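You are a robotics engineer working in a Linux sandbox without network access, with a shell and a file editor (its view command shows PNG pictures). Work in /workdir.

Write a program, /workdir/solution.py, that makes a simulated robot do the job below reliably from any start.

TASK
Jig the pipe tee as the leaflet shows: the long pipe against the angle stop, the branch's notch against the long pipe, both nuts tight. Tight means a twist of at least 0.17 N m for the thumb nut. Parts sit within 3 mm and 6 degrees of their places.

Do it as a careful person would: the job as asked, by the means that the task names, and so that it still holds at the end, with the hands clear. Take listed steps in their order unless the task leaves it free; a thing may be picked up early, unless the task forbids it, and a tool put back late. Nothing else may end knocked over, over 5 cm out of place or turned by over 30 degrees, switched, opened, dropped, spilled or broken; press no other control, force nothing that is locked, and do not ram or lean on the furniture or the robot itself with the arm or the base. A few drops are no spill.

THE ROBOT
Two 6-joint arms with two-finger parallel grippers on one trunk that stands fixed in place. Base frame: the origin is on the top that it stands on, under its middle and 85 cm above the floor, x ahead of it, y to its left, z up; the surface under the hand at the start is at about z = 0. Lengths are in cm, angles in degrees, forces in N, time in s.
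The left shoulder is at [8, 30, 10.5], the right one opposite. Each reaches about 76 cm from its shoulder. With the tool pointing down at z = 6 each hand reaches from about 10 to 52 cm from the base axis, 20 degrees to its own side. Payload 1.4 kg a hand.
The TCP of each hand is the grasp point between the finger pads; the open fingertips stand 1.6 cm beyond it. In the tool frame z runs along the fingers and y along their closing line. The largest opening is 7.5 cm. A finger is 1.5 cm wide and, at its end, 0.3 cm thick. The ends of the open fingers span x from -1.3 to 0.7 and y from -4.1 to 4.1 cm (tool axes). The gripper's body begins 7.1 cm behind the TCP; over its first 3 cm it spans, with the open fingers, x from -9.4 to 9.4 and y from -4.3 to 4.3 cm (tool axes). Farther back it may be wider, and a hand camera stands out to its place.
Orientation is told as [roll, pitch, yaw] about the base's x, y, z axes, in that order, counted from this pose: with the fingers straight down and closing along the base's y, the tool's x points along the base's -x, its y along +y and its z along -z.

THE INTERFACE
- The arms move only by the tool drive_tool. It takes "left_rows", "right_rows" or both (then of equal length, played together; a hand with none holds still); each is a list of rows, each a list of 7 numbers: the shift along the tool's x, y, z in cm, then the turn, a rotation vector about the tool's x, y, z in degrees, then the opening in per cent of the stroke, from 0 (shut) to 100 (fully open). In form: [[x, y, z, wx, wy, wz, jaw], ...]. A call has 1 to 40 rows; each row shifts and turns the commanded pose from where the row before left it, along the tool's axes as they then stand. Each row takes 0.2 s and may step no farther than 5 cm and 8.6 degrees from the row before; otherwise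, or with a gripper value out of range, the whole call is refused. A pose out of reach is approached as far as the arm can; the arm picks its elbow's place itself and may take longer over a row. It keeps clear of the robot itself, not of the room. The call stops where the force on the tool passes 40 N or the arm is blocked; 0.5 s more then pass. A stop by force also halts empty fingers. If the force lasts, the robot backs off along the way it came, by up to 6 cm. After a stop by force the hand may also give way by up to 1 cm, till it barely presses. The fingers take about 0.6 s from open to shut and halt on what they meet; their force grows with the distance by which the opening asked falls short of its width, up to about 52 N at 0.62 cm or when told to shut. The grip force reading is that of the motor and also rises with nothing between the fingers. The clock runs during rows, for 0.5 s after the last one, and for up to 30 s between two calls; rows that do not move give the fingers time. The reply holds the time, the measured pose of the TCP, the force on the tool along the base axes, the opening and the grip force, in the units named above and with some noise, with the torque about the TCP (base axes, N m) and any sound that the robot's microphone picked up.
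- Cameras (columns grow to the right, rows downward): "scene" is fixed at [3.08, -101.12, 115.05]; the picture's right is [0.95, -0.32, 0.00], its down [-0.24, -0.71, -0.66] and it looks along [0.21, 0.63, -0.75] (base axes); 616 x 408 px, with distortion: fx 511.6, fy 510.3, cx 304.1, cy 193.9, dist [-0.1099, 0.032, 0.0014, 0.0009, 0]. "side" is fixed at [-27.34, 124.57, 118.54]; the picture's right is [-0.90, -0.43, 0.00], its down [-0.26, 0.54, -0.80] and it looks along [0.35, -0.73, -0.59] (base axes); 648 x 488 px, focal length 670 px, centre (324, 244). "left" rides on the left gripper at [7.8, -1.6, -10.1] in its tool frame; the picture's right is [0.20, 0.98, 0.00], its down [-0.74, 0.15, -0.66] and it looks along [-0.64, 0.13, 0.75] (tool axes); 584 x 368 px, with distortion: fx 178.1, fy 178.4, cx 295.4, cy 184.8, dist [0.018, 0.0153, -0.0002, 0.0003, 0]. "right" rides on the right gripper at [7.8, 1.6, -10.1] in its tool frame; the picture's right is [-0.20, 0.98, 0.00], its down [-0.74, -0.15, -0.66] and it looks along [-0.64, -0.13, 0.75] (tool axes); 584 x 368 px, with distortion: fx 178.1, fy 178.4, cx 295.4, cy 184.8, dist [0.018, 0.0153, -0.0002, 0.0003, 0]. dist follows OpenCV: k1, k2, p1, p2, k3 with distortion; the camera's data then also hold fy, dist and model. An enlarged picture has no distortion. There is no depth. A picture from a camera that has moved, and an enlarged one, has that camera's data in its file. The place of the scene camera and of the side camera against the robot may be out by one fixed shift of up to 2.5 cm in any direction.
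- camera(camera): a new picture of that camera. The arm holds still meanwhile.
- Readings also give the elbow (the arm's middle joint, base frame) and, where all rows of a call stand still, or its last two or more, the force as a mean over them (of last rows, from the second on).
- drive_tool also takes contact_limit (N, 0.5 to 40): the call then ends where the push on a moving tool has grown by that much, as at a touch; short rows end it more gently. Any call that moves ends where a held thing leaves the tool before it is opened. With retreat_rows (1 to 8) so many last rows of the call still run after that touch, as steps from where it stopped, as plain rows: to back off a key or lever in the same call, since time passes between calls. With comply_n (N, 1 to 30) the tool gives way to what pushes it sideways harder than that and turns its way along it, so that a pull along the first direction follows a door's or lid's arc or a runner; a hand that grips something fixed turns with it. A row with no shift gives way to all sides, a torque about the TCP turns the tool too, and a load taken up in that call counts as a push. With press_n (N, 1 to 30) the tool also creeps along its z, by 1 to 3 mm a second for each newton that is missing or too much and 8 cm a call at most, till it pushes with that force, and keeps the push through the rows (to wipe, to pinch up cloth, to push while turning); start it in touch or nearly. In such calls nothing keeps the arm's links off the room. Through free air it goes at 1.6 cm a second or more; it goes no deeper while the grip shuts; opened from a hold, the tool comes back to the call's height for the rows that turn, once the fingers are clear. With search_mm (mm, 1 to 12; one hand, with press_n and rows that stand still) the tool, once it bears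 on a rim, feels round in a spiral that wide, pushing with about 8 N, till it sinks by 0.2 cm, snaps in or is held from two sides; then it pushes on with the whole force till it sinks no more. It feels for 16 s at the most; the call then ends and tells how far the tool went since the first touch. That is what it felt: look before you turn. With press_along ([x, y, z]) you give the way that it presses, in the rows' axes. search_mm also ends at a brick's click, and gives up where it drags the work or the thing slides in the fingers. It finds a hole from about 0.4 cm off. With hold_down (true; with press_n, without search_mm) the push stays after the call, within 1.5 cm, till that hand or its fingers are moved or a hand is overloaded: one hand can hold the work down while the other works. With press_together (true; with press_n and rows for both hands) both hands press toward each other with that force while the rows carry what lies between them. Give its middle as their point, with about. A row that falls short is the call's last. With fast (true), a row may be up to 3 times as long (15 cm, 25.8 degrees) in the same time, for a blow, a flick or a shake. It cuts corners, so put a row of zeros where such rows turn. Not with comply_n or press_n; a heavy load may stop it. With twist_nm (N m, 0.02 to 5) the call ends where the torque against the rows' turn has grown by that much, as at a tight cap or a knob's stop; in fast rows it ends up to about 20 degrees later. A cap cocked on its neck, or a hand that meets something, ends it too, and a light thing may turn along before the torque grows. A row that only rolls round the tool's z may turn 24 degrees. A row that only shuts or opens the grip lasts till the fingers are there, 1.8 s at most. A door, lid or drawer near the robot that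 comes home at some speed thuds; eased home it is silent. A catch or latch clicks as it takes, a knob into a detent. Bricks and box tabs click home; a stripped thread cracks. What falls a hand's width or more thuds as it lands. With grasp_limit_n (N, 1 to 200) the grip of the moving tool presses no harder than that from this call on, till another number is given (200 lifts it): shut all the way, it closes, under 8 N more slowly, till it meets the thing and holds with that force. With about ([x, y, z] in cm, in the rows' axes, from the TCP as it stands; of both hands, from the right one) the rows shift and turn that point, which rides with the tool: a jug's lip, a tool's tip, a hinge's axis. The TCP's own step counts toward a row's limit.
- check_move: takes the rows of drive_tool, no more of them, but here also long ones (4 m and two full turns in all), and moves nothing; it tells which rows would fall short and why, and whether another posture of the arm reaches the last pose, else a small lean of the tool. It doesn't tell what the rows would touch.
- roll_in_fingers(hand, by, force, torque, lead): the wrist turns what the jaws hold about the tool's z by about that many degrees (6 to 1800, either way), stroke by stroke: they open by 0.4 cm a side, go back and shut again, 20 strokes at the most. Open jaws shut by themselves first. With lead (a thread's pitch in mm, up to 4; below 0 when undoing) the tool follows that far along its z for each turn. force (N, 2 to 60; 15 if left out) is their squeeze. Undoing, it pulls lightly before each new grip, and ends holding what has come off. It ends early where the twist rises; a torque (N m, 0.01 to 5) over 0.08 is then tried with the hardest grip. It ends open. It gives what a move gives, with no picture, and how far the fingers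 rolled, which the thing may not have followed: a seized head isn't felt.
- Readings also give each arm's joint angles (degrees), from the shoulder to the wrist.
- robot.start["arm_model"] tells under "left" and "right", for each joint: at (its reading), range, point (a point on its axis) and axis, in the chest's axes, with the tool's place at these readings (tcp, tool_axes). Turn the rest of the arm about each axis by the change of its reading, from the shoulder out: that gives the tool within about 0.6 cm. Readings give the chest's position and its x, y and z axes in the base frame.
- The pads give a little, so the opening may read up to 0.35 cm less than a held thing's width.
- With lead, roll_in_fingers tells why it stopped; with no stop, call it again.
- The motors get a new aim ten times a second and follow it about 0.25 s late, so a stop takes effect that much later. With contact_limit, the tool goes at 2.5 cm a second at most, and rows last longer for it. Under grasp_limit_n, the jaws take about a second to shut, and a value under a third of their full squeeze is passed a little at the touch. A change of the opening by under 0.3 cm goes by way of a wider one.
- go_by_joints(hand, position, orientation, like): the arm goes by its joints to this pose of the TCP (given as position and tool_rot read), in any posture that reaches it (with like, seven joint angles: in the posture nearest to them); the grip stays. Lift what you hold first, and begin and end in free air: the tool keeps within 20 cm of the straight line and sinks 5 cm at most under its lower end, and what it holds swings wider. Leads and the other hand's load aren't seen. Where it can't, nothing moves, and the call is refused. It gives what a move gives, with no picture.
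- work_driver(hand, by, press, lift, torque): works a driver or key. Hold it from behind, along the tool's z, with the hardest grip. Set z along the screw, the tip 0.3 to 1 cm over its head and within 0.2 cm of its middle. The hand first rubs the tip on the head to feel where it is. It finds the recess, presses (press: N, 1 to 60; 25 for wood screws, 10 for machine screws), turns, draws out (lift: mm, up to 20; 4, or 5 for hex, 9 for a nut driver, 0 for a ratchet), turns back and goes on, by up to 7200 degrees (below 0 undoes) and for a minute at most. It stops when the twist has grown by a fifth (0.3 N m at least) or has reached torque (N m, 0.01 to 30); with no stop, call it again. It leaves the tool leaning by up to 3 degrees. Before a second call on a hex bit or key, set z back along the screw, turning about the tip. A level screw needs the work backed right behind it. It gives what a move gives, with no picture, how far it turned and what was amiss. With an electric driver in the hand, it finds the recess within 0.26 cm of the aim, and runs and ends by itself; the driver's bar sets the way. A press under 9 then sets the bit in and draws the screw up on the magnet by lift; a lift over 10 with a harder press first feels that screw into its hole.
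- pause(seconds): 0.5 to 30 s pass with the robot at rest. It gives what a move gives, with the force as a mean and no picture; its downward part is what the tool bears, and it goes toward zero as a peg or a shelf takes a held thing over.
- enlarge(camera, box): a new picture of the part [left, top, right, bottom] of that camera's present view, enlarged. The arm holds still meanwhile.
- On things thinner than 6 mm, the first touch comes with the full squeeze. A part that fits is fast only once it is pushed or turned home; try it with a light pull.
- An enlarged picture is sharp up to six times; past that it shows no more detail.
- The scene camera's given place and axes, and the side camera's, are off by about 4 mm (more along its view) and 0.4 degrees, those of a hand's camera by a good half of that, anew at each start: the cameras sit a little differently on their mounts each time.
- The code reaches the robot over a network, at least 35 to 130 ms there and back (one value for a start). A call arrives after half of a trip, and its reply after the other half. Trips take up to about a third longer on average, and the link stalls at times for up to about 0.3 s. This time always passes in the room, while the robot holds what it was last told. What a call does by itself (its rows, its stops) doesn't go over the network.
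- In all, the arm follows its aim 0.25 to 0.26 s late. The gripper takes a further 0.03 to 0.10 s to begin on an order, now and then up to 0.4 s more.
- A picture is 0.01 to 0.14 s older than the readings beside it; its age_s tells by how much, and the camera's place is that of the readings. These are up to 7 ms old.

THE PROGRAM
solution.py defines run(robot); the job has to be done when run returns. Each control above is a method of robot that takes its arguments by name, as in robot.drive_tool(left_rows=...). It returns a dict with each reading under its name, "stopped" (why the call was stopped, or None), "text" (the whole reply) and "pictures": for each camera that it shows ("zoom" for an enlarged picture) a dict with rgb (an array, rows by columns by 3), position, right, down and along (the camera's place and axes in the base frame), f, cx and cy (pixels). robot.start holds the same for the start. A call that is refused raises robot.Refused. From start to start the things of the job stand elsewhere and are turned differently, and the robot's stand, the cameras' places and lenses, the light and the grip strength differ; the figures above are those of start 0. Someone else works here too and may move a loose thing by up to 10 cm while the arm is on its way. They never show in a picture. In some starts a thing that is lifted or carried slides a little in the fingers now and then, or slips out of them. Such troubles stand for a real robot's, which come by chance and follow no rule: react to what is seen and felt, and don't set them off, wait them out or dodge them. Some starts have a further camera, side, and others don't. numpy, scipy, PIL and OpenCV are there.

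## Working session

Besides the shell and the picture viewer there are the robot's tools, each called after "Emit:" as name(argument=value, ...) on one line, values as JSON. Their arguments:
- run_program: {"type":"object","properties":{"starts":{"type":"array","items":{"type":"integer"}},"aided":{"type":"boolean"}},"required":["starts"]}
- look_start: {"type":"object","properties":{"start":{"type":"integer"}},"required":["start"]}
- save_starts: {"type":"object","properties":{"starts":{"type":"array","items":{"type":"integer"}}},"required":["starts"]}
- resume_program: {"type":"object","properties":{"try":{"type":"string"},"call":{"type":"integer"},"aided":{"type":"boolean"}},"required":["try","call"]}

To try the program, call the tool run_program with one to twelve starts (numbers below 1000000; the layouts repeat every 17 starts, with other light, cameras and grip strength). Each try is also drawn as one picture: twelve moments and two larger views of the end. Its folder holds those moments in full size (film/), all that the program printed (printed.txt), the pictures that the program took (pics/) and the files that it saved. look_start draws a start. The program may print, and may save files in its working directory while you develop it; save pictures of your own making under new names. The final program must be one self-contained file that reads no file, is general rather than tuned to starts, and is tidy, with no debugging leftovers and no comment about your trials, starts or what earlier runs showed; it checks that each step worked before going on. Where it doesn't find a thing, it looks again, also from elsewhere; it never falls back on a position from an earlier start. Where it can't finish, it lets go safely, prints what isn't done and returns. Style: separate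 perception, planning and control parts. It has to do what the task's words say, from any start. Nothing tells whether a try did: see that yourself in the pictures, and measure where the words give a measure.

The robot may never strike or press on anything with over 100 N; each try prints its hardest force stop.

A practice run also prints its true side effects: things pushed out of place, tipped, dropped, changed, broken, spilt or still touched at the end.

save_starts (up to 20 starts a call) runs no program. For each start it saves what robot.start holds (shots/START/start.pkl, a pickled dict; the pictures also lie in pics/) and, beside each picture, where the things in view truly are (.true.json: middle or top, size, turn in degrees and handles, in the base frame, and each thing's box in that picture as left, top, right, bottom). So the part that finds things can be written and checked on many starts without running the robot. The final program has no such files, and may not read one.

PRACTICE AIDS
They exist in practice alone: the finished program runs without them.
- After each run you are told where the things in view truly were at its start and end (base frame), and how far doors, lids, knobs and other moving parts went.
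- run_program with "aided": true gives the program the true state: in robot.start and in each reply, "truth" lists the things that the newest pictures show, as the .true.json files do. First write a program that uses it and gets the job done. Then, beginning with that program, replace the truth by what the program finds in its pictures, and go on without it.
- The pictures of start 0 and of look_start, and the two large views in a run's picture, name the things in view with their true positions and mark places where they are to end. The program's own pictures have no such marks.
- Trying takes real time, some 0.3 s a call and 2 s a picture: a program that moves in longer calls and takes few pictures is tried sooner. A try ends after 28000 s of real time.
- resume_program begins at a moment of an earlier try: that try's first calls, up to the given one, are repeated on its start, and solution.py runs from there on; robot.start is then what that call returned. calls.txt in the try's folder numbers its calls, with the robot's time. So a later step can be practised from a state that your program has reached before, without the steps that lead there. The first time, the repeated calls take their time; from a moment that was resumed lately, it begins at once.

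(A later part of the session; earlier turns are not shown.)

```bash
cd /workdir; cat src/f_search.py
```

```text
class Map:
    """A level grid on which pictures are laid out as seen from above."""

    def __init__(self, low, high, z, cell):
        xs, ys = (np.arange(a, b, cell) for a, b in zip(low[:2], high[:2]))
        self.cell, self.points = cell, np.stack(np.meshgrid(xs, ys, [z], indexing="ij"), -1)[:, :, 0]

    def kernel(self, reach):
        """The offsets (x, y, 0) of the cells around a cell."""
        steps = self.cell * np.arange(-int(reach / self.cell), int(reach / self.cell) + 1)
        return np.stack(np.meshgrid(steps, steps, [0], indexing="ij"), -1)[:, :, 0]

    def best(self, scores):
        index = np.unravel_index(np.argmax(scores), scores.shape)
        return scores[index], self.points[index]


def correlate(image, kernel):
    return cv2.filter2D(image.astype(np.float32), -1, kernel.astype(np.float32), borderType=cv2.BORDER_CONSTANT)


def guess_plate(view, low, high, yaws):
    """The best match (score, pose) for the plate's pattern of dark holes, with its middle within the bounds."""
    chart = Map(np.subtract(low, 20), np.add(high, 20), PLATE_HEIGHT, 0.3)
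    bright, seen = view.sample("bright", chart.points)
    around = cv2.morphologyEx(bright, cv2.MORPH_CLOSE, cv2.getStructuringElement(cv2.MORPH_ELLIPSE, (9, 9)))
    spots = ramp(cv2.blur(around - bright, (3, 3)), 0.2, 0.7) * ramp(around, -1.7, -1.2) * seen
    spots = cv2.GaussianBlur(cv2.dilate(spots, np.ones((2, 2))), (0, 0), 1.0) - cv2.blur(spots, (17, 17))
    grid = lattice(PITCH * (np.arange(6) - 2.5), PITCH * (np.arange(8) - 3.5), [0])
    weights = np.where(np.all(np.abs(grid) < (10, 15, 1), 1), 1.0, -0.5)
    within = np.all((chart.points[..., :2] >= low[:2]) & (chart.points[..., :2] <= high[:2]), -1)
    best = (-np.inf, None)
    for yaw in yaws:
        kernel = np.zeros((151, 151))
        kernel[tuple(np.round(apply(spin(Z, yaw), grid)[:, :2] / chart.cell + 75).astype(int).T)] = weights
        score, point = chart.best(correlate(spots, kernel) * within)
        if score > best[0]:
            best = (score, moved(spin(Z, yaw), point))
    return best


def plate_guesses(view, tool, leans, low, high, yaws):
    """Poses at which the plate may appear to a hand's camera that leans by so many degrees, the likeliest first."""
    guesses = []
    for lean in lattice(leans, leans, [0]):
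        error = swung(np.eye(4), tool[:3, 3], rot(lean * DEG))
        score, pose = guess_plate(view.placed(error @ view.pose), low, high, yaws)
        guesses.append((score, inverse(error) @ pose))
    return [pose for score, pose in sorted(guesses, key=lambda guess: -guess[0])]


def fit_plate(view, plate, tool, hiders=(), reaches=(0.5, 0.2, 0.1)):
    """Where the plate appears to a hand's camera, close to a pose."""
    prior = prior_information((0.8, 0.8, 0.8, 3, 3, 3))
    return fit_shape([view], PLATE, plate, "bright", prior, reaches, tool[:3, 3], hiders)


def search_plate(view, plate, tool, hiders=(), lean=7.5, turn=6):
    """Where the plate appears if it may be a good way off and turned, and the camera may lean, by so many degrees."""
    yaws = np.arctan2(plate[1, 0], plate[0, 0]) / DEG + np.arange(-turn, turn + 1, 3)
    starts = plate_guesses(view, tool, np.arange(-lean, lean + 1, 3), plate[:2, 3] - 7, plate[:2, 3] + 7, yaws)[:5]
    best = Fit(plate)
    for _ in range(4):
        fits = [fit_plate(view, start, tool, hiders, (1.2, 0.8, 0.5, 0.25, 0.1)) for start in starts]
        rival = max(fits, key=lambda fit: fit.support)
        if rival.support < best.support + 0.02:
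            break
        best = rival
        starts = [best.pose @ shift(*PITCH * way) for way in (X, -X, Y, -Y)]  # the holes also match one pitch off
    return best


def find_plate(view, tool):
    """Roughly the plate's pose, but for a half turn, if it is anywhere in the view of a hand's camera."""
    ahead = view.on_level(view.centre * [1, 0.6], PLATE_HEIGHT)[:2]
    guess = plate_guesses(view, tool, (-4, 0, 4), ahead - 30, ahead + 30, np.arange(0, 180, 4))[0]
    fit = search_plate(view, levelled(guess, PLATE_HEIGHT), tool)
    note("found", fit.support, fit.count, fit.pose[:3, 3], fit.pose[:3, 0])
    return levelled(fit.pose, PLATE_HEIGHT) if fit.support > 0.55 and fit.count > 300 else None


def orient_plate(views, plate):
    """The plate's pose or that half a turn from it, whichever has the studs where the views show them."""
    prior = prior_information((0.05, 0.05, 0.05, 0.2, 0.2, 0.2))
    supports = [fit_shape(views, PLATE_MARKS, pose, "bright", prior, (0.2,)).support for pose in plate @ HALF_TURNS]
    note("orient", supports)
    return plate @ HALF_TURNS[np.argmax(supports)]


def find_boards(views, low, high):
    """The poses of the wooden boards that the views show within the bounds."""
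    chart = Map(low, high, 1.8, 0.5)
    total, wood = 1e-3, 0.0
    for view in views:
        share, seen = view.sample("wood", chart.points)
        weight = seen / norm(chart.points - view.eye) ** 2 * 400
        total, wood = total + weight, wood + weight * (share + 0.4 * view.sample("steel", chart.points)[0] - 0.5)
    wood /= np.maximum(total, 0.2)
    boards, offsets = [], chart.kernel(18)
    while len(boards) < 3:
        guesses = []
        for yaw in range(0, 180, 4):
            inside = np.all(np.abs(apply(spin(Z, -yaw), offsets)) < (10, 13, 1), -1)
            score, point = chart.best(correlate(wood, inside / inside.sum()))
            guesses.append((score, moved(spin(Z, yaw), point)))
        score, pose = max(guesses, key=lambda guess: guess[0])
        if score < 0.08:
            break
        close = sorted(views, key=lambda view: -view.in_sight(apply(pose, BOARD.points)).sum() / norm(view.eye - pose[:3, 3]))
        prior = prior_information((2.5, 2.5, 0.3, 0.01, 0.01, 8))
        fits = [fit_shape(close[:6], BOARD, pose @ spin(Z, yaw), "wood", prior, (3.0, 2.0, 1.2, 0.6, 0.3))
                for yaw in (0, -10, 10, 90)]
        note("board", score, [round(fit.support, 2) for fit in fits])
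        boards.append(max(fits, key=lambda fit: fit.support).pose)
        wood[np.all(np.abs(apply(inverse(boards[-1]), chart.points)) < (12, 15, 5), -1)] = -0.5
    return boards


class Hull:
    """For each colour and each cell of a block of space, how well the views agree that the cell has that colour."""

    CELL, HEIGHT, PAD = 0.5, 11.0, 30

    def __init__(self, views, low, high, colours, slabs):
        axes = [np.arange(a, b, self.CELL) for a, b in zip((*low[:2], 0.25), (*high[:2], self.HEIGHT))]
        grid = np.stack(np.meshgrid(*axes, indexing="ij"), -1).astype(np.float32)
        self.origin = grid[0, 0, 0]
        total = np.zeros(grid.shape[:3], np.float32)
        sums = {colour: total.copy() for colour in colours}
        low_down = grid[:, :, :int(PLATE_HEIGHT / self.CELL)]
        for view in views:
            pixels, depth = view.project(grid.reshape(len(grid), -1, 3))
            weight = (view.read(view.free, pixels) * (depth > 2)).reshape(total.shape).astype(np.float32)
            weight *= np.maximum(view.eye[2] - grid[..., 2], 0) * 400 / norm(grid - view.eye) ** 3
            shown = weight[:, :, :low_down.shape[2]]
            for slab in slabs:
                near = (shown > 0) & np.all((low_down > slab.low - 5) & (low_down < slab.high + [5, 5, 0]), -1)
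                shown[near] *= ~slab.blocks(view.eye, low_down[near], -0.2)
            total += weight
            for colour in colours:
                sums[colour] += weight * view.read(view.colour(colour), pixels).reshape(total.shape)
        self.shares = {colour: (sums[colour] / (total + 0.15)) ** 2 for colour in colours}

    def guesses(self, kind, scene):
        """Poses at which a part of this kind fills its colour's cells, with their scores, the best first."""
        share = self.shares[kind.colour]
        stands_out = ndimage.gaussian_filter(share, 1.0) - ndimage.gaussian_filter(share, 4.0)
        cells = np.argwhere(stands_out > max(0.03, np.partition(stands_out.ravel(), -5000)[-5000]))
        if not len(cells):
            return np.zeros(0), np.zeros((0, 4, 4))
        padded = np.pad(share, self.PAD)
        strides = np.array(padded.strides) // padded.itemsize
        anchor, points, weights = kind.shape.probes
        scores, poses = [], []
        for turn in kind.attitudes:
            offsets = np.round(apply(turn, points - anchor) / self.CELL).astype(int) @ strides
            score = padded.ravel()[((cells + self.PAD) @ strides)[:, None] + offsets] @ weights
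            tried = moved(turn, self.origin + cells * self.CELL - apply(turn, anchor))
            lowest = tried[:, 2, 3] + apply(turn, kind.shape.corners)[:, 2].min()
            score *= (lowest > -0.5) * (1 - 0.6 * ramp(lowest, 3.5, 7))
            best = np.argsort(-score)[:200]
            scores.append(score[best])
            poses.append(tried[best])
        scores, poses = np.concatenate(scores), np.concatenate(poses)
        if kind.is_pipe:  # the plate is of steel too
            scores *= np.where(scene.over_plate(poses[:, :3, 3]), 0.6, 1)
        order = np.argsort(-scores)[:12000]
        return scores[order], poses[order]

    def tumbled(self, kind, pose):
        """Poses in any attitude near a pose at which a part fills its colour's cells, the best first."""
        random, (_, points, weights) = np.random.default_rng(0), kind.shape.probes
        poses = np.r_[[pose] * 6, swung(pose, apply(pose, kind.middle), Rotation.random(24, random).as_matrix())]
        for spread in np.geomspace(1.0, 0.15, 12):
            offsets, turns = random.normal(0, spread, (2, len(poses) * 40, 3))
            turns = Rotation.from_rotvec(turns / norm(points - kind.middle).max()).as_matrix()
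            changes = frame(turns, kind.middle + 0.6 * offsets - turns @ kind.middle).reshape(len(poses), -1, 4, 4)
            changes[:, 0] = np.eye(4)
            tried = poses[:, None] @ changes
            cells = np.moveaxis((apply(tried, points) - self.origin) / self.CELL, -1, 0)
            scores = ndimage.map_coordinates(self.shares[kind.colour], cells, order=1) @ weights
            poses = tried[np.arange(len(poses)), scores.argmax(1)]
        return poses[np.argsort(-scores.max(1))]


def colour_fill(view, kind, pose, hiders):
    """How much of a part's picture has the part's colour."""
    core = apply(pose, kind.shape.core)
    core = core[view.in_sight(core, hiders)]
    return view.sample(kind.colour, core)[0].mean() if len(core) else 0.0


def best_views(views, kind, pose, hiders, count=4):
    """The views that show a part best."""
    core = apply(pose, kind.shape.core[:40])
    merits = [view.in_sight(core, hiders).mean() ** 2 * (view.eye - core[0])[2] / norm(view.eye - core[0]) ** 2
              for view in views]
    return [views[i] for i in np.argsort(merits)[::-1][:count] if merits[i] > 0.15 * max(merits)]


def examine(views, kind, pose, hiders, tilt=4.0):
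    """Fit a part near a guessed pose, whose tilt may be off by so many degrees, to several views; gives how convincing
    that is, and the pose."""
    if not views:
        return 0.0, pose
    pivot = apply(pose, kind.middle)
    prior = prior_information((0.6, 0.6, 0.4, tilt, tilt, 8)) + kind.stiffness(pose)
    pose = fit_shape(views, kind.shape, pose, kind.colour, prior, (0.9, 0.6, 0.4), pivot, hiders).pose
    prior = prior_information((0.15, 0.15, 0.15, 1, 1, 1))
    fits = [fit_shape([view], kind.shape, pose, kind.colour, prior, (0.35, 0.15), pivot, hiders) for view in views]
    merits = [fit.support * (0.5 + 0.5 * colour_fill(view, kind, fit.pose, hiders)) for fit, view in zip(fits, views)]
    counts = np.array([fit.count for fit in fits])
    return counts @ merits / max(counts.sum(), 0.6 * len(kind.shape.points)), pose


def vacant(kind, poses, scene):
    """Whether a part could be at these poses, as far as errors explain, without reaching into other things."""
    corners = apply(poses, np.concatenate([solid.corners for solid in kind.shape.painted]))
    middles, bottoms, core = apply(poses, kind.middle), corners[..., 2].min(-1), apply(poses, kind.shape.core[:30])
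    flat = np.max([poses[..., 2, :3] @ rest[2, :3] for rest in kind.rests], 0) > 0.99
    sunk = [(slab.distance(middles * [1, 1, 0] + 0.5 * Z) < -0.45) & (bottoms < slab.high[2] - 0.7) & flat
            for slab in scene.slabs()]
    taken = [solid for part in scene.parts for solid in part.solids()]
    return (bottoms > -0.8) & ~np.any(sunk, 0) & ~overlap(core, scene.slabs(), -0.4) & ~overlap(core, taken, 0.4)


def best_fit(views, kind, groups, scene, tilt=4.0):
    """Fit a part from the first few distinct poses of each group; gives the highest merit and its pose."""
    hiders = nearby(scene.slabs() + scene.uprights(), apply(groups[0][0], kind.middle), 16)
    views, tried = best_views(views, kind, groups[0][0], hiders), []
    for rivals in groups:
        for _ in range(3):
            if len(rivals):
                merit, pose = examine(views, kind, rivals[0], hiders, tilt)
                tried.append((merit * vacant(kind, pose, scene), pose))
                rivals = rivals[np.minimum(kind.unlike(rivals, rivals[0]), kind.unlike(rivals, pose)) > 1.3]
    return max(tried, key=lambda item: item[0])


def find_parts(views, hull, kind, count, scene, fallen):
    """Up to so many parts of a kind that the scene does not hold yet, and (merit, place) for each doubtful one.
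    Parts that have fallen may lean on something."""
    scores, poses = hull.guesses(kind, scene)
    middles, left, found, doubtful, scene = apply(poses, kind.middle), scores > 0.06, [], [], copy.copy(scene)
    for _ in range(count + 3):
        left[left] = vacant(kind, poses[left], scene)
        if not left.any() or sum(merit > 0.6 for merit, _ in found) >= count:
            break
        first = np.argmax(left)
        near = norm(middles - middles[first]) < 2.5
        good = left & near & (scores > 0.7 * scores[first])
        groups = [good & (poses[:, 2, :3] @ rest[2, :3] > 0.999) for rest in kind.rests]
        merit, pose = best_fit(views, kind, [poses[group] for group in groups if group.any()] or [poses[good]], scene)
        if fallen and merit < 0.6 and scores[first] > 0.2:
            leaning = hull.tumbled(kind, poses[first])
            rival, other = best_fit(views, kind, [np.r_[[pose], leaning[::2]], leaning[1::2]], scene, 12.0)
            note("leaning", kind, "%.2f %.2f" % (merit, rival), other[2, :3])
            merit, pose = (rival - 0.03, other) if rival > merit + 0.05 else (merit, pose)
        note("guess", kind, "%.2f %.2f" % (scores[first], merit), apply(pose, kind.middle), pose[2, :3])
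        if merit > kind.convincing + 0.15:
            found.append((merit, Part(kind, pose)))
            scene.parts = scene.parts + [found[-1][1]]
        elif merit + scores[first] / 2 > kind.convincing + 0.15:
            doubtful.append((merit + scores[first] / 2, middles[first]))
        left &= ~near
    return [part for _, part in sorted(found, key=lambda item: -item[0])[:count]], doubtful


def follow(view, kind, pose, starts, priors, pivot, hiders):
    """Fit a part to one view: close to where it is believed to be, under the first prior, or, if that explains the
    picture clearly better, freely from there or from the other starts. Gives how convincing that is, and the pose."""
    close, wide = (0.35, 0.2, 0.1), (0.9, 0.55, 0.3, 0.15, 0.1)
    best = first = None
    for start, prior, reaches in [(pose, priors[0], close)] + [(start, priors[1], wide) for start in [pose] + starts]:
        fit = fit_shape([view], kind.shape, start, kind.colour, prior + kind.stiffness(start, False), reaches, pivot, hiders)
        first = first or fit
        merit = fit.support * (0.5 + 0.5 * colour_fill(view, kind, fit.pose, hiders))
        merit *= min(fit.count / max(0.9 * first.count, 25), 1)
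        if best is None or merit > best[0] + 0.06:
            best = (merit, fit.pose, fit)
        if best[0] > 0.6 and reaches is wide or best[0] > 0.45 and kind.is_pipe:
            break
    note("part", "%.2f%s" % (best[0], "" if best[2] is first else " free"), kind, view, pose, best[2])
    return best[:2]


LYING = prior_information((0.5, 0.5, 0.2, 0.5, 0.5, 8))
SEATED = prior_information((0.05, 0.05, 0.05, 0.4, 0.4, 0.4))


def follow_loose(view, scene, part, prior=LYING):
    """How convincingly a view shows a part that lies near its last place, and its pose."""
    hiders = nearby(scene.slabs() + scene.uprights(part), part.middle, 16)
    pose = part.kind.laid_flat(part.pose)
    starts = [moved(pose, offset) for offset in ring(1.2, 0, count=4)]
    return follow(view, part.kind, pose, starts, (prior, LYING), part.middle, hiders)


def follow_held(view, scene, part, tool, hold):
    """How convincingly a view shows a part in the fingers, where it may have slid, and its pose."""
    slides = [spin(Y, angle) for angle in (-28, -14, 14, 28)] + [shift(x=-1), shift(x=1), shift(z=0.8)]
    priors = [prior_information(sigmas, tool) for sigmas in ((0.04, 0.05, 0.04, 0.3, 0.25, 0.3), (0.3, 0.08, 0.3, 0.5, 5, 0.5))]
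    hiders = nearby(scene.slabs() + scene.uprights(part), tool[:3, 3], 16)
    return follow(view, part.kind, tool @ hold, [tool @ slide @ hold for slide in slides], priors, tool[:3, 3], hiders)


def triangulate(views, scene, part):
    """The pose of a part at rest from several views, which tell its distance better than one."""
    kind, hiders = part.kind, nearby(scene.slabs() + scene.uprights(part), part.middle, 16)
    pose = kind.laid_flat(part.pose)
    fit = fit_shape(views, kind.shape, pose, kind.colour, LYING + kind.stiffness(pose, False), (0.3, 0.2, 0.1), part.middle, hiders)
    note("part", "joint", kind, views[-1], pose, fit)
    return fit.pose if fit.support > 0.4 else pose


def study_pipe(views, scene, part):
    """How convincingly views of its ends show a pipe, and its pose, trying a notch at either end and at every roll."""
    kind, hiders = part.kind, nearby(scene.slabs() + scene.uprights(part), part.middle, 22)
    turns = spin(X, [0, 180])[:, None] @ spin(Z, np.arange(0, 180, 30)) if kind is BRANCH else np.eye(4)
    pose = scene.settled(part)
    prior = prior_information((0.6, 0.6, 0.15, 0.7, 0.7, 4))
    prior += prior_information((99, 99, 99, 999, 999, 0.01), pose)
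    free = np.kron([[0, 0], [0, 1]], np.outer(pose[:3, 2], pose[:3, 2]))
    prior = (np.eye(6) - free) @ prior @ (np.eye(6) - free) + free / (15 * DEG) ** 2 + kind.stiffness(pose)
    fits = [fit_shape(views, kind.shape, pose @ shift(z=along) @ turn, kind.colour, prior, (0.7, 0.4, 0.2, 0.1), hiders=hiders)
            for turn in turns.reshape(-1, 4, 4) for along in (-1.2, -0.6, 0, 0.6, 1.2)]
    best = max(fits, key=lambda fit: fit.support)
    note("study", kind, views, part.pose, best, fits)
    return best.support, best.pose
```

```bash
cd /workdir; cat src/g_planning.py src/h_routes.py
```

```text
# ============================================================================
# Planning
# ============================================================================

def aimed(base, positions, tilt, roll=0.0, lean=0.0):
    """Tool poses that face away from an arm's base: tilted outward, leant sideways, rolled (degrees)."""
    positions = np.asarray(positions, float)
    heading = np.arctan2(positions[..., 1] - base[1], positions[..., 0] - base[0])
    turn = rotations(Z, heading) @ rotations(Y, -tilt * DEG) @ rotations(X, lean * DEG) @ rotations(Z, roll * DEG)
    return frame(turn @ TOOL_DOWN, positions)


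def stepped(start, goal, stride, degrees=7.0):
    """Tool poses on the straight way to a goal, one for each row of a move."""
    twist = difference(goal, start)
    count = int(np.ceil(max(norm(twist[:3]) / stride, norm(twist[3:]) / (degrees * DEG), 1e-3)))
    return [nudge(start, twist * (i + 1) / count) for i in range(count)]


class Space:
    """The room that one arm has to move in."""

    ROOMY = 2.0              # more clearance than this makes no difference
    UNKNOWN_HEIGHT = 7.5     # loose things that have not been seen are taken to be lower than this
    FURNITURE_HEIGHT = 22.0  # and so is whatever stands close around the work area
    BORDER = 6.0             # how far the hand may stick out of the work area

    def __init__(self, scene, arm, without=None):
        self.arm = arm
        self.solids = scene.slabs() + scene.uprights(without or arm.held) + scene.furniture + arm.obstacles(not without)
        known = [slab.corners for slab in scene.slabs()] + [[part.middle for part in scene.parts if part is not without]]
        known += [ring(12, 0, *one.calibration.base[:2]) for one in (arm, arm.partner)]
        self.bounds = ConvexHull(np.concatenate([points for points in known if len(points)])[:, :2]).equations

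    def clearance(self, points, allowance):
        """For each row of points, the least room that any has beyond its allowance."""
        flat = points.reshape(-1, 3)
        room = np.minimum(flat[:, 2], self.ROOMY + 1)
        low, high = flat.min(0) - self.ROOMY - 1, flat.max(0) + self.ROOMY + 1
        for solid in self.solids:
            if np.all(solid.low < high) and np.all(solid.high > low):
                near = np.nonzero(flat[:, 2] < solid.high[2] + self.ROOMY + 1)[0]
                for axis in (1, 0):
                    along = flat[near, axis]
                    near = near[(along > solid.low[axis] - self.ROOMY - 1) & (along < solid.high[axis] + self.ROOMY + 1)]
                room[near] = np.minimum(room[near], solid.distance(flat[near]))
        return np.minimum((room.reshape(points.shape[:-1]) - allowance).min(-1), self.ROOMY)

    def excursion(self, points):
        """For each row of points, how far the low ones stick out of the area in which the job's things stand."""
        beyond = (points[..., ::3, :2] @ self.bounds[:, :2].T + self.bounds[:, 2]).max(-1)
        return (beyond - 2 * np.maximum(points[..., ::3, 2] - self.FURNITURE_HEIGHT, 0)).max(-1)

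    def arm_clearance(self, points, joints):
        """For each row of points, the room to the arm's own upper arm."""
        link = inverse(self.arm.shoulder(joints))
        local = points[..., ::3, :] @ np.swapaxes(link[..., :3, :3], -1, -2) + link[..., None, :3, 3]
        return self.arm.upper_arm.distance(local).min(-1) - 1.0

    def room(self, tools, joints):
        """For the hand as it is, with what it holds, at each pose: its clearance, lowest height and excursion."""
        points, allowance = self.arm.outline()
        points = apply(tools, points)
        clearance = np.minimum(self.clearance(points, allowance), self.arm_clearance(points, joints))
        return clearance, points[..., 2].min(-1), self.excursion(points)


def tucked(arm, heading):
    """Joint angles for the arm drawn in and facing a heading, with a wide view of the table before it."""
    base = arm.kinematics.base
    return arm.kinematics.solve(aimed(base, base + rot(heading * Z) @ [17, 0, 21.5], 20))[0]


def outward_tilt(arm, pose, degrees):
    """The rotation that tilts a tool at a pose away from its arm's base."""
    outward = unit((pose[:3, 3] - arm.calibration.base) * [1, 1, 0])
    return rotations(np.cross(outward, Z), np.multiply(degrees, DEG))


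def raised(arm, tool, height):
    """Joint angles for the tool raised by a height, tilted outward as little as the wrist needs for that."""
    top = moved(tool, height * Z)
    joints, margins = arm.solve(swung(top, top[:3, 3], outward_tilt(arm, top, np.arange(0, 60, 2.5))))
    return joints[np.argmax(np.minimum(margins, 3))]


def detours(arm, goal):
    """Lists of postures to go by on the way to a goal, the shortest ways first."""
    heights = (0, 3, 6, 10, 15)
    ups = [{height: [raised(arm, tool, height)] if height else [] for height in heights} for tool in (arm.tool, goal)]
    for first, last in sorted(itertools.product(heights, repeat=2), key=sum):
        yield ups[0][first] + ups[1][last]
    random = np.random.default_rng(0)
    for first, last in random.choice(heights[1:], (80, 2)):
        middle = (ups[0][first][0] + ups[1][last][0]) / 2 + random.normal(0, (15, 12, 12, 12, 8, 50)) * DEG
        if arm.kinematics.margin(middle) > 3:
            yield ups[0][first] + [middle] + ups[1][last]


def plan_path(space, end):
    """A row of tool poses from where the arm is to a posture that keeps clear of things, or the best that there is."""
    arm = space.arm
    goal = arm.forward(end)
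    best = (-np.inf, None)
    for detour in detours(arm, goal):
        corners = [arm.joints, *(arm.kinematics.eased(joints, 4) for joints in detour), end]
        legs = [np.linspace(a, b, 40, endpoint=False) for a, b in zip(corners, corners[1:])]
        joints = paced(arm, np.r_[np.concatenate(legs), [end]])
        tools = arm.forward(np.r_[joints[:1], arm.kinematics.eased(joints[1:], 2)])
        room, lowest, excursion = space.room(tools, joints)
        away = [tools[:, :3, 3] - tools[i, :3, 3] for i in (0, -1)]
        needed = np.min([room[i] - 0.15 + 0.2 * norm(offset) for i, offset in zip((0, -1), away)], 0)
        floor = np.min([lowest[i] - 1.0 + 0.8 * norm(offset[:, :2]) for i, offset in zip((0, -1), away)], 0)
        spare = min((room - np.minimum(needed, 1.6)).min(), (lowest - np.minimum(floor, space.UNKNOWN_HEIGHT)).min(),
                    (max(space.BORDER, excursion[0], excursion[-1]) + 1 - excursion.max()) / 3)
        if spare > best[0]:
            best = (spare, tools)
        if spare >= 0:
            break
    if best[0] < 0:  # DEV
        note("path", best[0], arm.tool[:3, 3], goal[:3, 3])  # DEV
    if best[0] < -1.0:
        raise Trouble("no free path")
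    return best[1]


def paced(arm, joints):
    """Postures along a dense path, one for each row of a move: within a row's limits, and slow at both ends."""
    tools = arm.forward(joints)
    distance, angle = gap(tools[1:], tools[:-1])
    rows = np.r_[0, np.cumsum(np.maximum(distance / 3.0, angle / 7.8) + 1e-6)]
    count = int(np.ceil(rows[-1])) + 2
    speeds = np.minimum(np.minimum(np.arange(count), np.arange(count)[::-1]) * 0.35 + 0.35, 1)
    marks = np.r_[0, np.cumsum(speeds)] * rows[-1] / speeds.sum()
    return np.stack([np.interp(marks, rows, column) for column in joints.T], -1)


def plan_views(space, targets, count, seed=0, heights=(13, 20), front=None):
    """Postures from which the hand's camera sees the target points well and from different sides, or from a front."""
    arm, random = space.arm, np.random.default_rng(seed)
    size = 2500 if front is None else 12000
    positions = targets.mean(0) + random.uniform(-24, 24, (size, 3))
    positions[:, 2] = random.uniform(*heights, size)
    tools = aimed(arm.calibration.base, positions, *random.uniform((-10, -100, -22), (35, 100, 22), (size, 3)).T)
    joints, margins = arm.solve(tools)
    tools, joints = tools[margins > 5], joints[margins > 5]
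    if not len(tools):
        return []
    cameras = tools @ arm.mount
    local = apply(inverse(cameras), targets)
    pixels = local[..., :2] / np.maximum(local[..., 2:], 0.05) * arm.view.focal + arm.view.centre
    height = cameras[:, None, 2, 3] - targets[:, 2]
    quality = arm.view.read(cv2.erode(arm.view.free, np.ones((25, 25))), pixels) * (local[..., 2] > 2)
    quality = quality * np.sqrt(np.maximum(height, 0)) / norm(local) ** 1.5
    if front is not None:
        quality *= ramp(unit(cameras[:, None, :3, 3] - targets) @ unit(front), -0.3, 1) ** 4
    keep = np.argsort(-quality.sum(1))[:400]
    room, _, excursion = space.room(tools[keep], joints[keep])
    fits = (room > 1.5) & (excursion < space.BORDER - 2)
    joints, cameras, quality = (array[keep[fits]] for array in (joints, cameras, quality))
    if not len(joints):
        return []
    for row, link, camera in zip(quality, inverse(arm.shoulder(joints)), cameras):
        row *= ~arm.upper_arm.blocks(apply(link, camera[:3, 3]), apply(link, targets), 0.5)
    need, chosen = np.ones_like(quality), []
    for _ in range(count):
        best = np.argmax((quality * need).sum(1))
        chosen.append(best)
        apart = (norm(cameras[:, :3, 3] - cameras[best, :3, 3]) / 16) ** 2 + (norm(joints - joints[best]) / 2.0) ** 2
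        need *= 1 - ramp(quality[best], 0, 0.7 * quality.max()) * (0.35 + 0.65 * np.exp(-apart))[:, None]
    order, at = [], arm.joints
    while chosen:
        order.append(min(chosen, key=lambda i: np.abs(joints[i] - at).max()))
        chosen.remove(order[-1])
        at = joints[order[-1]]
    return list(joints[order])


def approach_line(tools):
    """The way along which open fingers leave a grasp: as nearly upward as their closing line allows."""
    closing = tools[..., :3, 1]
    return np.where(np.abs(closing[..., 2:]) < 0.7, unit(Z - closing * closing[..., 2:]), -tools[..., :3, 2])


def leant(tools, degrees):
    """Tool poses with their closing lines tipped by an angle. Shutting, the fingers tip the part along."""
    if not degrees:
        return tools
    axes = unit(np.cross(tools[..., :3, 1], Z + 1e-6 * X))
    turns = Rotation.from_rotvec(axes.reshape(-1, 3) * degrees * DEG).as_matrix().reshape(axes.shape + (3,))
    pads = tools[..., :3, 3] + tools[..., :3, 2]
    return frame(turns, pads - np.einsum("...ij,...j->...i", turns, pads)) @ tools


class Spot:
    """A pose at which a part is taken up or put down, with a cost for each arm, each twin of the pose and each grasp.

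    The costs tell at first only how well the arms reach; the room for the hand is checked where a route needs it.
    """

    SPARES = np.array([2.2, 1.4, 0.8, 0.45])  # by how much the fingers may open beyond the part's width
    SPARE_COSTS = {"take": np.array([0, 0.3, 1.0, 3.0]), "seat": np.array([0, 0, 0.1, 0.4])}

    def __init__(self, spaces, kind, pose, grasps, rise=3.0, use="take", slide=np.zeros(3), leans=(0,)):
        self.spaces, self.kind, self.rise, self.use, self.slide = spaces, kind, rise, use, slide
        twins = pose @ kind.symmetries
        self.grasps, self.widths = grasps[:2]
        self.poses, self.leans = np.tile(twins, (len(leans), 1, 1)), np.repeat(leans, len(twins))
        self.tools = np.concatenate([leant(twins[:, None] @ self.grasps, lean) for lean in leans])
        self.costs = np.array([self.reach_costs(space.arm) for space in spaces]) + 0.3 * np.abs(self.leans)[:, None]
        self.openings = np.zeros(self.costs.shape)
        self.least = self.costs.min(1)

    def reach_costs(self, arm):
        camera_height = self.tools[..., 2, :3] @ arm.mount[:3, 3]
        tried = (self.tools[..., 2, 2] < 0.05) & (camera_height > 1.0)
        tools = self.tools[tried]
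        joints, margins = arm.solve(tools)
        margins[margins > 3] = np.minimum(margins[margins > 3], arm.solve(moved(tools[margins > 3], self.rise * Z))[1])
        tilt, stretch = np.arccos(np.minimum(-tools[:, 2, 2], 1)), norm(tools[:, :2, 3] - arm.calibration.base[:2])
        costs = np.full(tried.shape, np.inf)
        costs[tried] = np.where(margins > 3, (tilt / 0.9) ** 2 + 1.2 * ramp(margins, 12, 3) + 2.5 * ramp(stretch, 42, 62)
                                + 1.5 * ramp(camera_height[tried], 8, 1) + 2 * tools[:, 2, 1] ** 2, np.inf)
        return costs

    def entry(self, arm, grasp):
        return arm, np.argmin(self.costs[arm, :, grasp]), grasp

    def check(self, arm, grasp):
        """Add the cost of tight room to a grasp and those next to it; tells whether that had been done before."""
        if self.openings[self.entry(arm, grasp)]:
            return True
        near = np.abs(np.arange(len(self.widths)) - grasp) < 6
        twins, grasps = np.nonzero(np.isfinite(self.costs[arm]) & (self.openings[arm] == 0) & near)
        space, tools = self.spaces[arm], self.tools[twins, grasps]
        ways = approach_line(tools)
        offsets = [0 * ways, 1.2 * ways, 3 * ways] + [-self.slide * share for share in (0.5, 1.2) if self.slide.any()]
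        poses = np.stack([moved(tools, offset) for offset in offsets], 1)
        room, joints = np.zeros((len(tools), len(self.SPARES))), space.arm.solve(tools)[0]
        for i, spare in enumerate(self.SPARES):
            left = room.max(1) < 0.7
            points = GRIPPER.points(np.minimum(self.widths[grasps[left]] + spare, GRIPPER.STROKE))
            if left.any():
                points = points[:, None] @ np.swapaxes(poses[left, :, :3, :3], -1, -2) + poses[left, :, None, :3, 3]
                room[left, i] = np.minimum(space.clearance(points, GRIPPER.allowance).min(1),
                                           space.arm_clearance(points[:, 0], joints[left]))
                if self.leans[twins].any():
                    local = apply(inverse(self.poses[0]), points)
                    own = np.min([solid.distance(local).min((1, 2)) for solid in self.kind.shape.solids], 0)
                    room[left, i] *= (own > 0.25) | (self.leans[twins[left]] == 0)
        costs = np.where(room > (0.1 if self.use == "take" else 0.0), 2.0 * ramp(room, 0.7, 0.1) ** 2 + self.SPARE_COSTS[self.use], np.inf)
        outside = space.excursion(apply(tools, GRIPPER.points(GRIPPER.STROKE)))
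        self.costs[arm, twins, grasps] += costs.min(1) + 5.0 * ramp(outside, space.BORDER, 16.0)
        self.openings[arm, twins, grasps] = self.widths[grasps] + self.SPARES[costs.argmin(1)]
        self.least = self.costs.min(1)
        return False


class Stance:
    """How an arm takes or leaves a part at a spot: the part's pose, the tool's pose in its frame, the part's pose in
    the shut hand, its width there and the fingers' opening around it."""

    def __init__(self, spot, arm, grasp):
        entry = spot.entry(arm, grasp)
        self.arm, self.use, self.rise = spot.spaces[arm].arm, spot.use, spot.rise
        self.pose, self.opening, self.width = spot.poses[entry[1]], spot.openings[entry], spot.widths[grasp]
        self.grasp, self.hold = inverse(self.pose) @ spot.tools[entry[1:]], inverse(spot.grasps[grasp])


def staging_poses(scene, part, rests, count, random):
    """Poses on the plate at which a part stands clear of holes and of other things."""
    kind, others = part.kind, scene.uprights(part)
    holes = np.array(HOLES + list(STUDS))
    poses = []
    for rest in rests:
        places = random.uniform((-9, -14, 0), (9, 14, 0), (4000, 3))
        local = moved(spin(Z, random.uniform(0, 360, len(places))), places) @ rest
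        lowest = apply(rest, kind.shape.corners)[:, 2] < 0.05
        feet = apply(local, kind.shape.corners[lowest])[..., :2]
        firm = np.all(np.abs(feet) < (9.7, 14.7), (1, 2)) & (norm(feet[:, :, None] - holes).min((1, 2)) > 1.15)
        tried = scene.plate @ local[firm][:8 * count]
        room = np.min([solid.distance(apply(tried, kind.shape.skin[::3])).min(1) for solid in others], 0)
        poses += list(tried[room > 1.5][:count])
    return poses


def cheapest_route(sources, stages, seat, grasp_costs, most_legs):
    """The cheapest chain of (spot, arm, grasp), two for each carry, from one of the sources to the seat."""
    LEG = 3.0
    while True:
        first = np.array([spot.least for spot in sources])
        between = np.array([spot.least for spot in stages]).reshape((-1,) + seat.least.shape)
        onward = [seat.least + grasp_costs]  # for each way of holding the part: the cost of the rest of the way
        resting = [None]
        for _ in range(most_legs - 1 if stages else 0):
            resting.append((between + onward[-1]).min((1, 2)) + LEG)
            onward.append((between + resting[-1][:, None, None]).min(0) + grasp_costs)
        totals = first + np.array(onward)[:, None]
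        legs, source, *hold = np.unravel_index(np.argmin(totals), totals.shape)
        if not np.isfinite(totals.min()):
            return np.inf, []
        route = [(sources[source], *hold)]
        for leg in range(legs, 0, -1):
            stage = np.argmin(between[:, hold[0], hold[1]] + resting[leg])
            route.append((stages[stage], *hold))
            hold = np.unravel_index(np.argmin(between[stage] + onward[leg - 1]), seat.least.shape)
            route.append((stages[stage], *hold))
        route.append((seat, *hold))
        if all([spot.check(arm, grasp) for spot, arm, grasp in route]):
            return totals.min(), route


def plan_carry(arms, scene, part, step, setbacks=0):
    """The cost of getting a part to its seat, and the stances at both ends of the first carry on that way.

    After setbacks the costs are shaken, so that the next plan differs, and a part that is still held is put down."""
    kind, holder = part.kind, next((arm for arm in arms if arm.held is part), None)
    spaces, random = [Space(scene, arm, part) for arm in arms], np.random.default_rng(setbacks)
    grasps = kind.grasps
    grasps = (*grasps[:2], grasps[2] + min(0.5 * setbacks, 2) * np.repeat(random.random(len(grasps[2])), 4)[:len(grasps[2])])
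    if holder:
        actual = (inverse(holder.hold), holder.reading("opening"), 0.0)
        grasps = [np.concatenate([column, [value]]) for column, value in zip(grasps, actual)]
    leans = (0,) if holder or kind.is_pipe or len(kind.symmetries) > 2 else (0, 8, -8, 16, -16, 24, -24)
    source = Spot(spaces, kind, scene.settled(part), grasps, leans=leans)
    seat = Spot(spaces, kind, scene.plate @ step.seat, grasps, step.entry + 2.0, "seat", scene.plate[:3, :3] @ step.slide)
    if holder:
        source.costs[:], source.openings[:] = np.inf, GRIPPER.STROKE
        source.costs[arms.index(holder), 0, -1] = 0.0
        source.least = source.costs.min(1)
        seat.costs[..., -1] += 0 if kind.is_pipe else 12.0
        seat.least = seat.costs.min(1)
    cost, route = cheapest_route([source], [], seat, grasps[2], 1)
    stages = []
    if kind is BRANCH and cost > 6.0:  # its vee block is the one place where it can be left and taken anew
        rolled = scene.plate @ moved(step.seat, -1.1 * X) @ spin(Z, np.arange(0, 180, 15))
        cost, route = cheapest_route([source], [Spot(spaces, kind, pose, grasps) for pose in rolled], seat, grasps[2], 3)
    for enough, rests, count, legs in ((6.0, kind.rests[:1], 60, 3), (14.0, kind.rests[1:], 40, 3), (np.inf, kind.rests, 100, 4)):
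        if cost >= enough and not kind.is_pipe:
            stages += [Spot(spaces, kind, pose, grasps) for pose in staging_poses(scene, part, rests, count, random)]
            cost, route = cheapest_route([source], stages, seat, grasps[2], legs)
    note("route", kind, round(cost, 1), [(spot.spaces[arm].arm.hand[0], float(spot.costs[spot.entry(arm, grasp)].round(1)), int(spot.leans[spot.entry(arm, grasp)[1]])) for spot, arm, grasp in route])
    return cost, [Stance(*entry) for entry in route[:2]]


def useful_pushes(space, scene, part, random):
    """Level shifts that would take a part to where the hands have more room or better reach, the best first."""
    skin = apply(scene.settled(part), part.kind.shape.skin[::2])
    floor, slabs = skin[:, 2].min(), scene.slabs()
    walls = scene.uprights(part) + [slab for slab in slabs if slab.high[2] > floor + 0.5]
    edges = np.concatenate([pose[:3, :2].T for pose in [scene.plate, *scene.boards]])
    lengths = np.arange(25.0)
    pushes = np.r_[ring(1, 0, count=24), edges, -edges][:, None] * lengths[:, None]
    ends = part.middle + pushes
    room = np.min([wall.distance(skin + pushes[..., None, :]).min(-1) for wall in walls], 0)
    ground = np.max([slab.high[2] * (slab.distance(ends * [1, 1, 0] + (slab.high[2] - 1.4) * Z) < -1.3) for slab in slabs], 0)
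    stretch = np.min([norm((ends - arm.calibration.base)[..., :2]) for arm in (space.arm, space.arm.partner) if arm.calibrated], 0)
    merits = (np.minimum(room, 3.5) - 2.0 * (ground < floor - 0.6) - 0.3 * np.maximum(np.abs(stretch - 32) - 15, 0)
              - 0.2 * np.maximum(space.excursion(ends[..., None, :]) - 3, 0) - 0.04 * lengths)
    merits[~np.logical_and.accumulate(room > min(room[0, 0], 0) - 0.25, 1)] = -np.inf
    gains = merits[:, 3:].max(1) - merits[:, 0]
    order = np.argsort(random.uniform(0, 0.6, len(gains)) - gains)
    return [pushes[way, 3 + np.argmax(merits[way, 3:])] for way in order if gains[way] > -0.3]


def plan_shove(arms, scene, part, seed):
    """An arm, a pose with its shut fingertips behind a part that cannot be taken up, and the push from there."""
    random, spaces = np.random.default_rng(seed), [Space(scene, arm, part) for arm in arms]
    pose, hand, size = scene.settled(part), GRIPPER.points(0.0), 1500
    skin, middle = apply(pose, part.kind.shape.skin), apply(pose, part.kind.middle)
    for push in useful_pushes(spaces[0], scene, part, random):
        way, across, options = unit(push), np.cross(Z, unit(push)), []
        aside = random.uniform(-1, 1) * max(np.ptp(skin @ across) / 2 - 2.0, 0) * across  # which also turns a wide part
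        for space in spaces:
            play = random.uniform(0.8, 2.5, size)
            tips = np.r_[middle[:2], skin[:, 2].min() + 0.9] + aside - np.outer(((middle - skin) @ way).max() + play, way)
            angles = random.uniform((-20, -150, -25), (75, 150, 25), (size, 3)).T
            tools = aimed(space.arm.calibration.base, tips, *angles) @ shift(z=-GRIPPER.END)
            strokes = np.outer(play - 0.6 + min(norm(push), 12.0), way)
            path = np.stack([tools @ shift(z=-4), tools @ shift(z=-1.5), tools]
                            + [moved(tools, share * strokes) for share in np.linspace(0.125, 1, 8)], 1)
            joints, margins = space.arm.solve(path)
            for i in np.nonzero(margins.min(1) > 3)[0][:150]:
                points = apply(path[i], hand)
                room = min(space.clearance(points, GRIPPER.allowance).min(), space.arm_clearance(points, joints[i]).min(),
                           min(solid.at(pose).distance(points[:3]).min() for solid in part.kind.shape.solids) - 0.15)
                if room > 0.15:
                    outside = ramp(space.excursion(points).max(), space.BORDER, 16.0)
                    options.append((min(room, 0.5) - 0.5 * outside - 0.05 * play[i], space.arm, tools[i], strokes[i]))
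        if options:
            return max(options, key=lambda option: option[0])[1:]
    return None
```

```bash
cd /workdir; cat src/i_control.py
```

```text
# ============================================================================
# Control
# ============================================================================

class Link:
    """The robot's controls, with the latest readings."""

    def __init__(self, robot):
        self.robot, self.readings = robot, dict(robot.start)
        self.cameras = dict(robot.start["pictures"])

    def call(self, control, **arguments):
        try:
            reply = getattr(self.robot, control)(**arguments)
        except self.robot.Refused as refusal:
            raise Trouble(f"{control} was refused: {refusal}") from None
        self.readings.update(reply)
        return reply

    def picture(self, camera, pose=None, points=None):
        """A new picture; with points, enlarged to the part that shows them from the camera's pose."""
        first = self.cameras[camera]
        size = np.array(first["rgb"].shape[1::-1])
        if points is not None:
            local = apply(inverse(told_pose(first) if pose is None else pose), points)
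            local[:, 2] = np.maximum(local[:, 2], 0.3 * norm(local[:, :2]) + 0.1)
            distortion = np.array(first.get("dist", np.zeros(5)), float)
            pixels = cv2.projectPoints(local, np.zeros(3), np.zeros(3), camera_matrix(first), distortion)[0][:, 0]
            low, high = np.clip(pixels.min(0), 0, size), np.clip(pixels.max(0), 0, size)
            extent = size * np.clip(((high - low) / size).max(), 0.17, 1)
            if extent[0] < 0.85 * size[0]:
                corner = np.clip((low + high - extent) / 2, 0, size - extent)
                box_ = [int(value) for value in np.r_[corner, corner + extent]]
                return self.call("enlarge", camera=camera, box=box_)["pictures"]["zoom"]
        return self.call("camera", camera=camera)["pictures"][camera]


class Arm:
    """One arm with its hand and camera. Poses are true poses in the world frame."""

    def __init__(self, link, hand):
        start = link.readings
        self.link, self.hand = link, hand
        self.kinematics = Kinematics(start["arm_model"][hand], np.array(start["chest position"]))
        self.calibration = Calibration(self.kinematics)
        self.mount = inverse(reading_pose(start, hand)) @ told_pose(link.cameras[hand])
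        self.view = View(link.cameras[hand], self.mount, GRIPPER.solids(GRIPPER.STROKE))
        shoulder, elbow = self.kinematics.points[1:3]
        self.upper_arm = drum(4.5, -4, norm(elbow - shoulder) + 4).at(frame(turn_between(Z, elbow - shoulder), shoulder))
        self.jaw = GRIPPER.STROKE  # the opening that is asked for
        self.partner, self.parked, self.calibrated = None, False, False
        self.misses = 0  # how many pictures in a row have not shown the plate where it should be
        self.held = self.hold = None  # the part in the fingers, and its pose in the tool's frame

    def reading(self, name):
        return np.array(self.link.readings[f"{self.hand}_{name}"])

    @property
    def load(self):
        return self.held.kind.mass if self.held else 0.0

    @property
    def joints(self):
        return self.kinematics.solve(reading_pose(self.link.readings, self.hand))[0]

    @property
    def tool(self):
        return self.forward(self.joints)

    @property
    def camera(self):
        return self.tool @ self.calibration.camera_seat @ self.mount

    def forward(self, joints):
        return self.calibration.tool(joints, self.load)

    def shoulder(self, joints):
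        """The displacement of the upper arm from the model's reference posture."""
        calibration = self.calibration
        return calibration.stand(calibration.values) @ self.kinematics.links(joints + calibration.values[:6])[1]

    def solve(self, tools):
        return self.calibration.joints(tools, self.load)

    def outline(self):
        """Points of the hand and of what it holds in the tool's frame, and the clearance that each needs."""
        if not self.held:
            return GRIPPER.points(self.jaw), GRIPPER.allowance
        skin = apply(self.hold, self.held.kind.shape.skin)
        return np.r_[GRIPPER.points(self.reading("opening")), skin], np.r_[GRIPPER.allowance, np.zeros(len(skin))]

    def obstacles(self, with_hand):
        """The robot's own solids that this hand has to keep clear of."""
        other = self.partner
        pillars = [drum(4.5, 0, 13, *self.calibration.base[:2]), drum(13, 0, 45, *other.calibration.base[:2])]
        trunk = apply(self.calibration.stand(self.calibration.values), np.zeros(3))[:2]
        pillars += [drum(5.5, 0, 10, *trunk), drum(2.5, 10, 45, *trunk)]
        return pillars + with_hand * [Solid(apply(other.tool, GRIPPER.points(GRIPPER.STROKE)[::7]))]

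    def drive(self, tools, **options):
        """Move through the poses, one row each; tells why the move was stopped, if it was."""
        corners = self.kinematics.forward(np.r_[[self.joints], self.solve(np.asarray(tools))[0]])
        readings = np.array([corners[0], *(pose for a, b in zip(corners, corners[1:]) for pose in stepped(a, b, 4.8, 8.4))])
        steps = difference(inverse(readings[:-1]) @ readings[1:], np.eye(4)) / [1, 1, 1, DEG, DEG, DEG]
        rows = np.c_[steps, np.full(len(steps), 100 * self.jaw / GRIPPER.STROKE)].tolist()
        for first in range(0, len(rows), 40):
            stopped = self.link.call("drive_tool", **{self.hand + "_rows": rows[first:first + 40]}, **options)["stopped"]
            self.check_grip(stopped)
            if stopped and "passed its limit" in stopped:
                raise Bumped(self.hand, self.contact_point())
            if stopped:
                return stopped
        return None

    def contact_point(self):
        """The point of the hand, or of what it holds, that best explains the force and the torque on it."""
        points = apply(self.tool, self.outline()[0])
        moments = np.cross(points - self.tool[:3, 3], self.reading("contact_force")) / 100
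        return points[np.argmin(norm(moments - self.reading("moment")))]

    def check_grip(self, stopped):
        """Raise Dropped if the fingers have closed on nothing where they held a part."""
        if self.held and stopped and "left the tool" in stopped:
            self.still(3)
        if self.held and self.reading("opening") < 0.3:
            part = self.held
            part.pose, self.held = self.tool @ self.hold, None
            raise Dropped(part)

    def line(self, goal, stride=1.5, **options):
        """Move straight to the goal, by at most stride a row."""
        return self.drive(stepped(self.tool, goal, stride), **options)

    def heading(self, tool):
        x, y, _ = tool[:3, 3] - self.calibration.base
        return np.arctan2(y, x)

    def posture(self, tool):
        joints, margin = self.solve(tool)
        if margin < 0:
            raise Trouble(f"a pose is out of the {self.hand} arm's reach")
        return joints

    def park(self, scene):
        """Draw the arm in and turn it aside, out of the way of the other arm."""
        if not self.parked:
            self.travel(scene, tucked(self, self.heading(self.tool)))
            self.travel(scene, tucked(self, np.sign(self.kinematics.base[1]) * 80 * DEG))
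            self.parked = True

    def visit(self, scene, joints):
        """Take a posture in the work area, with the other arm out of the way."""
        self.partner.park(scene)
        if self.parked:
            self.parked = False
            self.travel(scene, tucked(self, self.heading(self.forward(joints))))
        self.travel(scene, joints)

    def travel(self, scene, joints):
        """Go to a posture through free air."""
        for _ in range(2):
            stopped = self.drive(plan_path(Space(scene, self), joints)[1:])
            distance, angle = gap(self.tool, self.forward(joints))
            if distance < 2 and angle < 5:
                return
        raise Trouble(f"the {self.hand} hand did not get to its goal ({stopped})")

    def still(self, count=1, **options):
        """Rows that leave the tool where it is; the options may press or search with it."""
        rows = [[0] * 6 + [100 * self.jaw / GRIPPER.STROKE]] * count
        return self.link.call("drive_tool", **{self.hand + "_rows": rows}, **options)

    def open(self, opening):
        self.jaw = float(np.clip(opening, 0, GRIPPER.STROKE))
        self.still()

    def shut(self, width, force=50):
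        """Shut the fingers on something of a width; tells whether they stop at about that."""
        self.jaw = 0.0
        self.still(grasp_limit_n=force)
        for _ in range(3):
            before = self.reading("opening")
            if before < width - 0.02:
                break
            self.still(2)
            if abs(self.reading("opening") - before) < 0.04:
                break
        note("width", self.reading("opening"), width)
        return -0.5 < self.reading("opening") - width < 0.35

    def alight(self, goal, way=Z, tolerance=0.07):
        """Come to a pose exactly: always from the same side, so that the joints' friction leaves the same lag."""
        for turn in range(4):
            miss = difference(goal, self.tool)
            if norm(np.cross(miss[:3], way)) < tolerance and abs(miss[:3] @ way) < 0.25 and norm(miss[3:]) < 0.6 * DEG:
                break
            aim = nudge(goal, -0.35 * miss) if norm(miss[:3]) < 0.3 and turn else goal
            back = moved(aim, 0.8 * way)
            self.drive(stepped(self.tool, back, 1.0) + [back] + stepped(back, aim, 0.3))
            note("alight", difference(goal, self.tool) / [1, 1, 1, DEG, DEG, DEG])

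    def feel(self, goal, force):
        """Move slowly towards a goal until something firm is in the way; gives the distance that is left."""
        way = unit(goal[:3, 3] - self.tool[:3, 3])
        left = np.inf
        for _ in range(4):
            before, stopped = left, self.line(goal, 0.4, contact_limit=force)
            left = (goal[:3, 3] - self.tool[:3, 3]) @ way
            note("feel", "%.2f" % left, self.reading("contact_force"), bool(stopped))
            if left < (0.1 if stopped else 0.25) or left > before - 0.12:
                break
        return left

    def look(self, points=None):
        picture = self.link.picture(self.hand, self.camera, points)
        hand = [solid.at(self.tool) for solid in GRIPPER.solids(self.reading("opening"))]
        return View(picture, self.camera, hand + [self.upper_arm.at(self.shoulder(self.joints))])

    def tour(self, scene, targets, count, seed=0, heights=(13, 20), front=None):
        """Take postures from which the hand's camera sees the targets, and give a view from each."""
        for joints in plan_views(Space(scene, self), targets, count, seed, heights, front):
            try:
                self.visit(scene, joints)
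            except Dropped:
                raise
            except Trouble as trouble:
                note("tour", trouble)
                continue
            yield self.look(targets)

    def sight_plate(self, scene, view):
        """Improve the calibration by a picture of the plate; gives the view with its camera's pose put right."""
        tool = self.tool @ self.calibration.camera_seat
        hiders = [solid for part in scene.parts if part is not self.held for solid in part.solids()]
        if self.held:
            hiders += [solid.at(self.tool @ self.hold) for solid in self.held.kind.shape.solids]
        fit = fit_plate(view, scene.plate, tool, hiders)
        if fit.count > 150 and fit.support < (0.45 if self.calibrated else 0.85) or not self.calibration.sightings:
            rival = search_plate(view, scene.plate, tool, hiders, *((0, 21) if self.calibrated else ()))
            fit = rival if rival.support > max(fit.support, 0.55) else fit
        note("plate", self, view, fit)
        seen = scene.plate @ inverse(fit.pose) @ tool
        error = difference(tool, seen)
        if not self.calibrated:
            if fit.support < 0.55 or fit.count < 150 or self.calibration.sightings and norm(error[:2]) > 3.2:
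                return None
        elif fit.support < (0.45 if norm(error[3:5]) < 1.5 * DEG else 0.62) or fit.count < 40:
            self.misses += fit.support < 0.45 and fit.count > 25
            return None
        elif fit.count > 100 and (norm(error[:2]) > 0.9 or abs(error[5]) > 1.8 * DEG):
            scene.move_plate(nudge(seen, error * [1, 1, 0, 0, 0, 1]) @ inverse(seen))
            raise Trouble("the fixture plate has been pushed")
        self.misses = 0
        self.calibration.learn(self.joints, self.load, seen, fit.information)
        return view.placed(self.camera)
```

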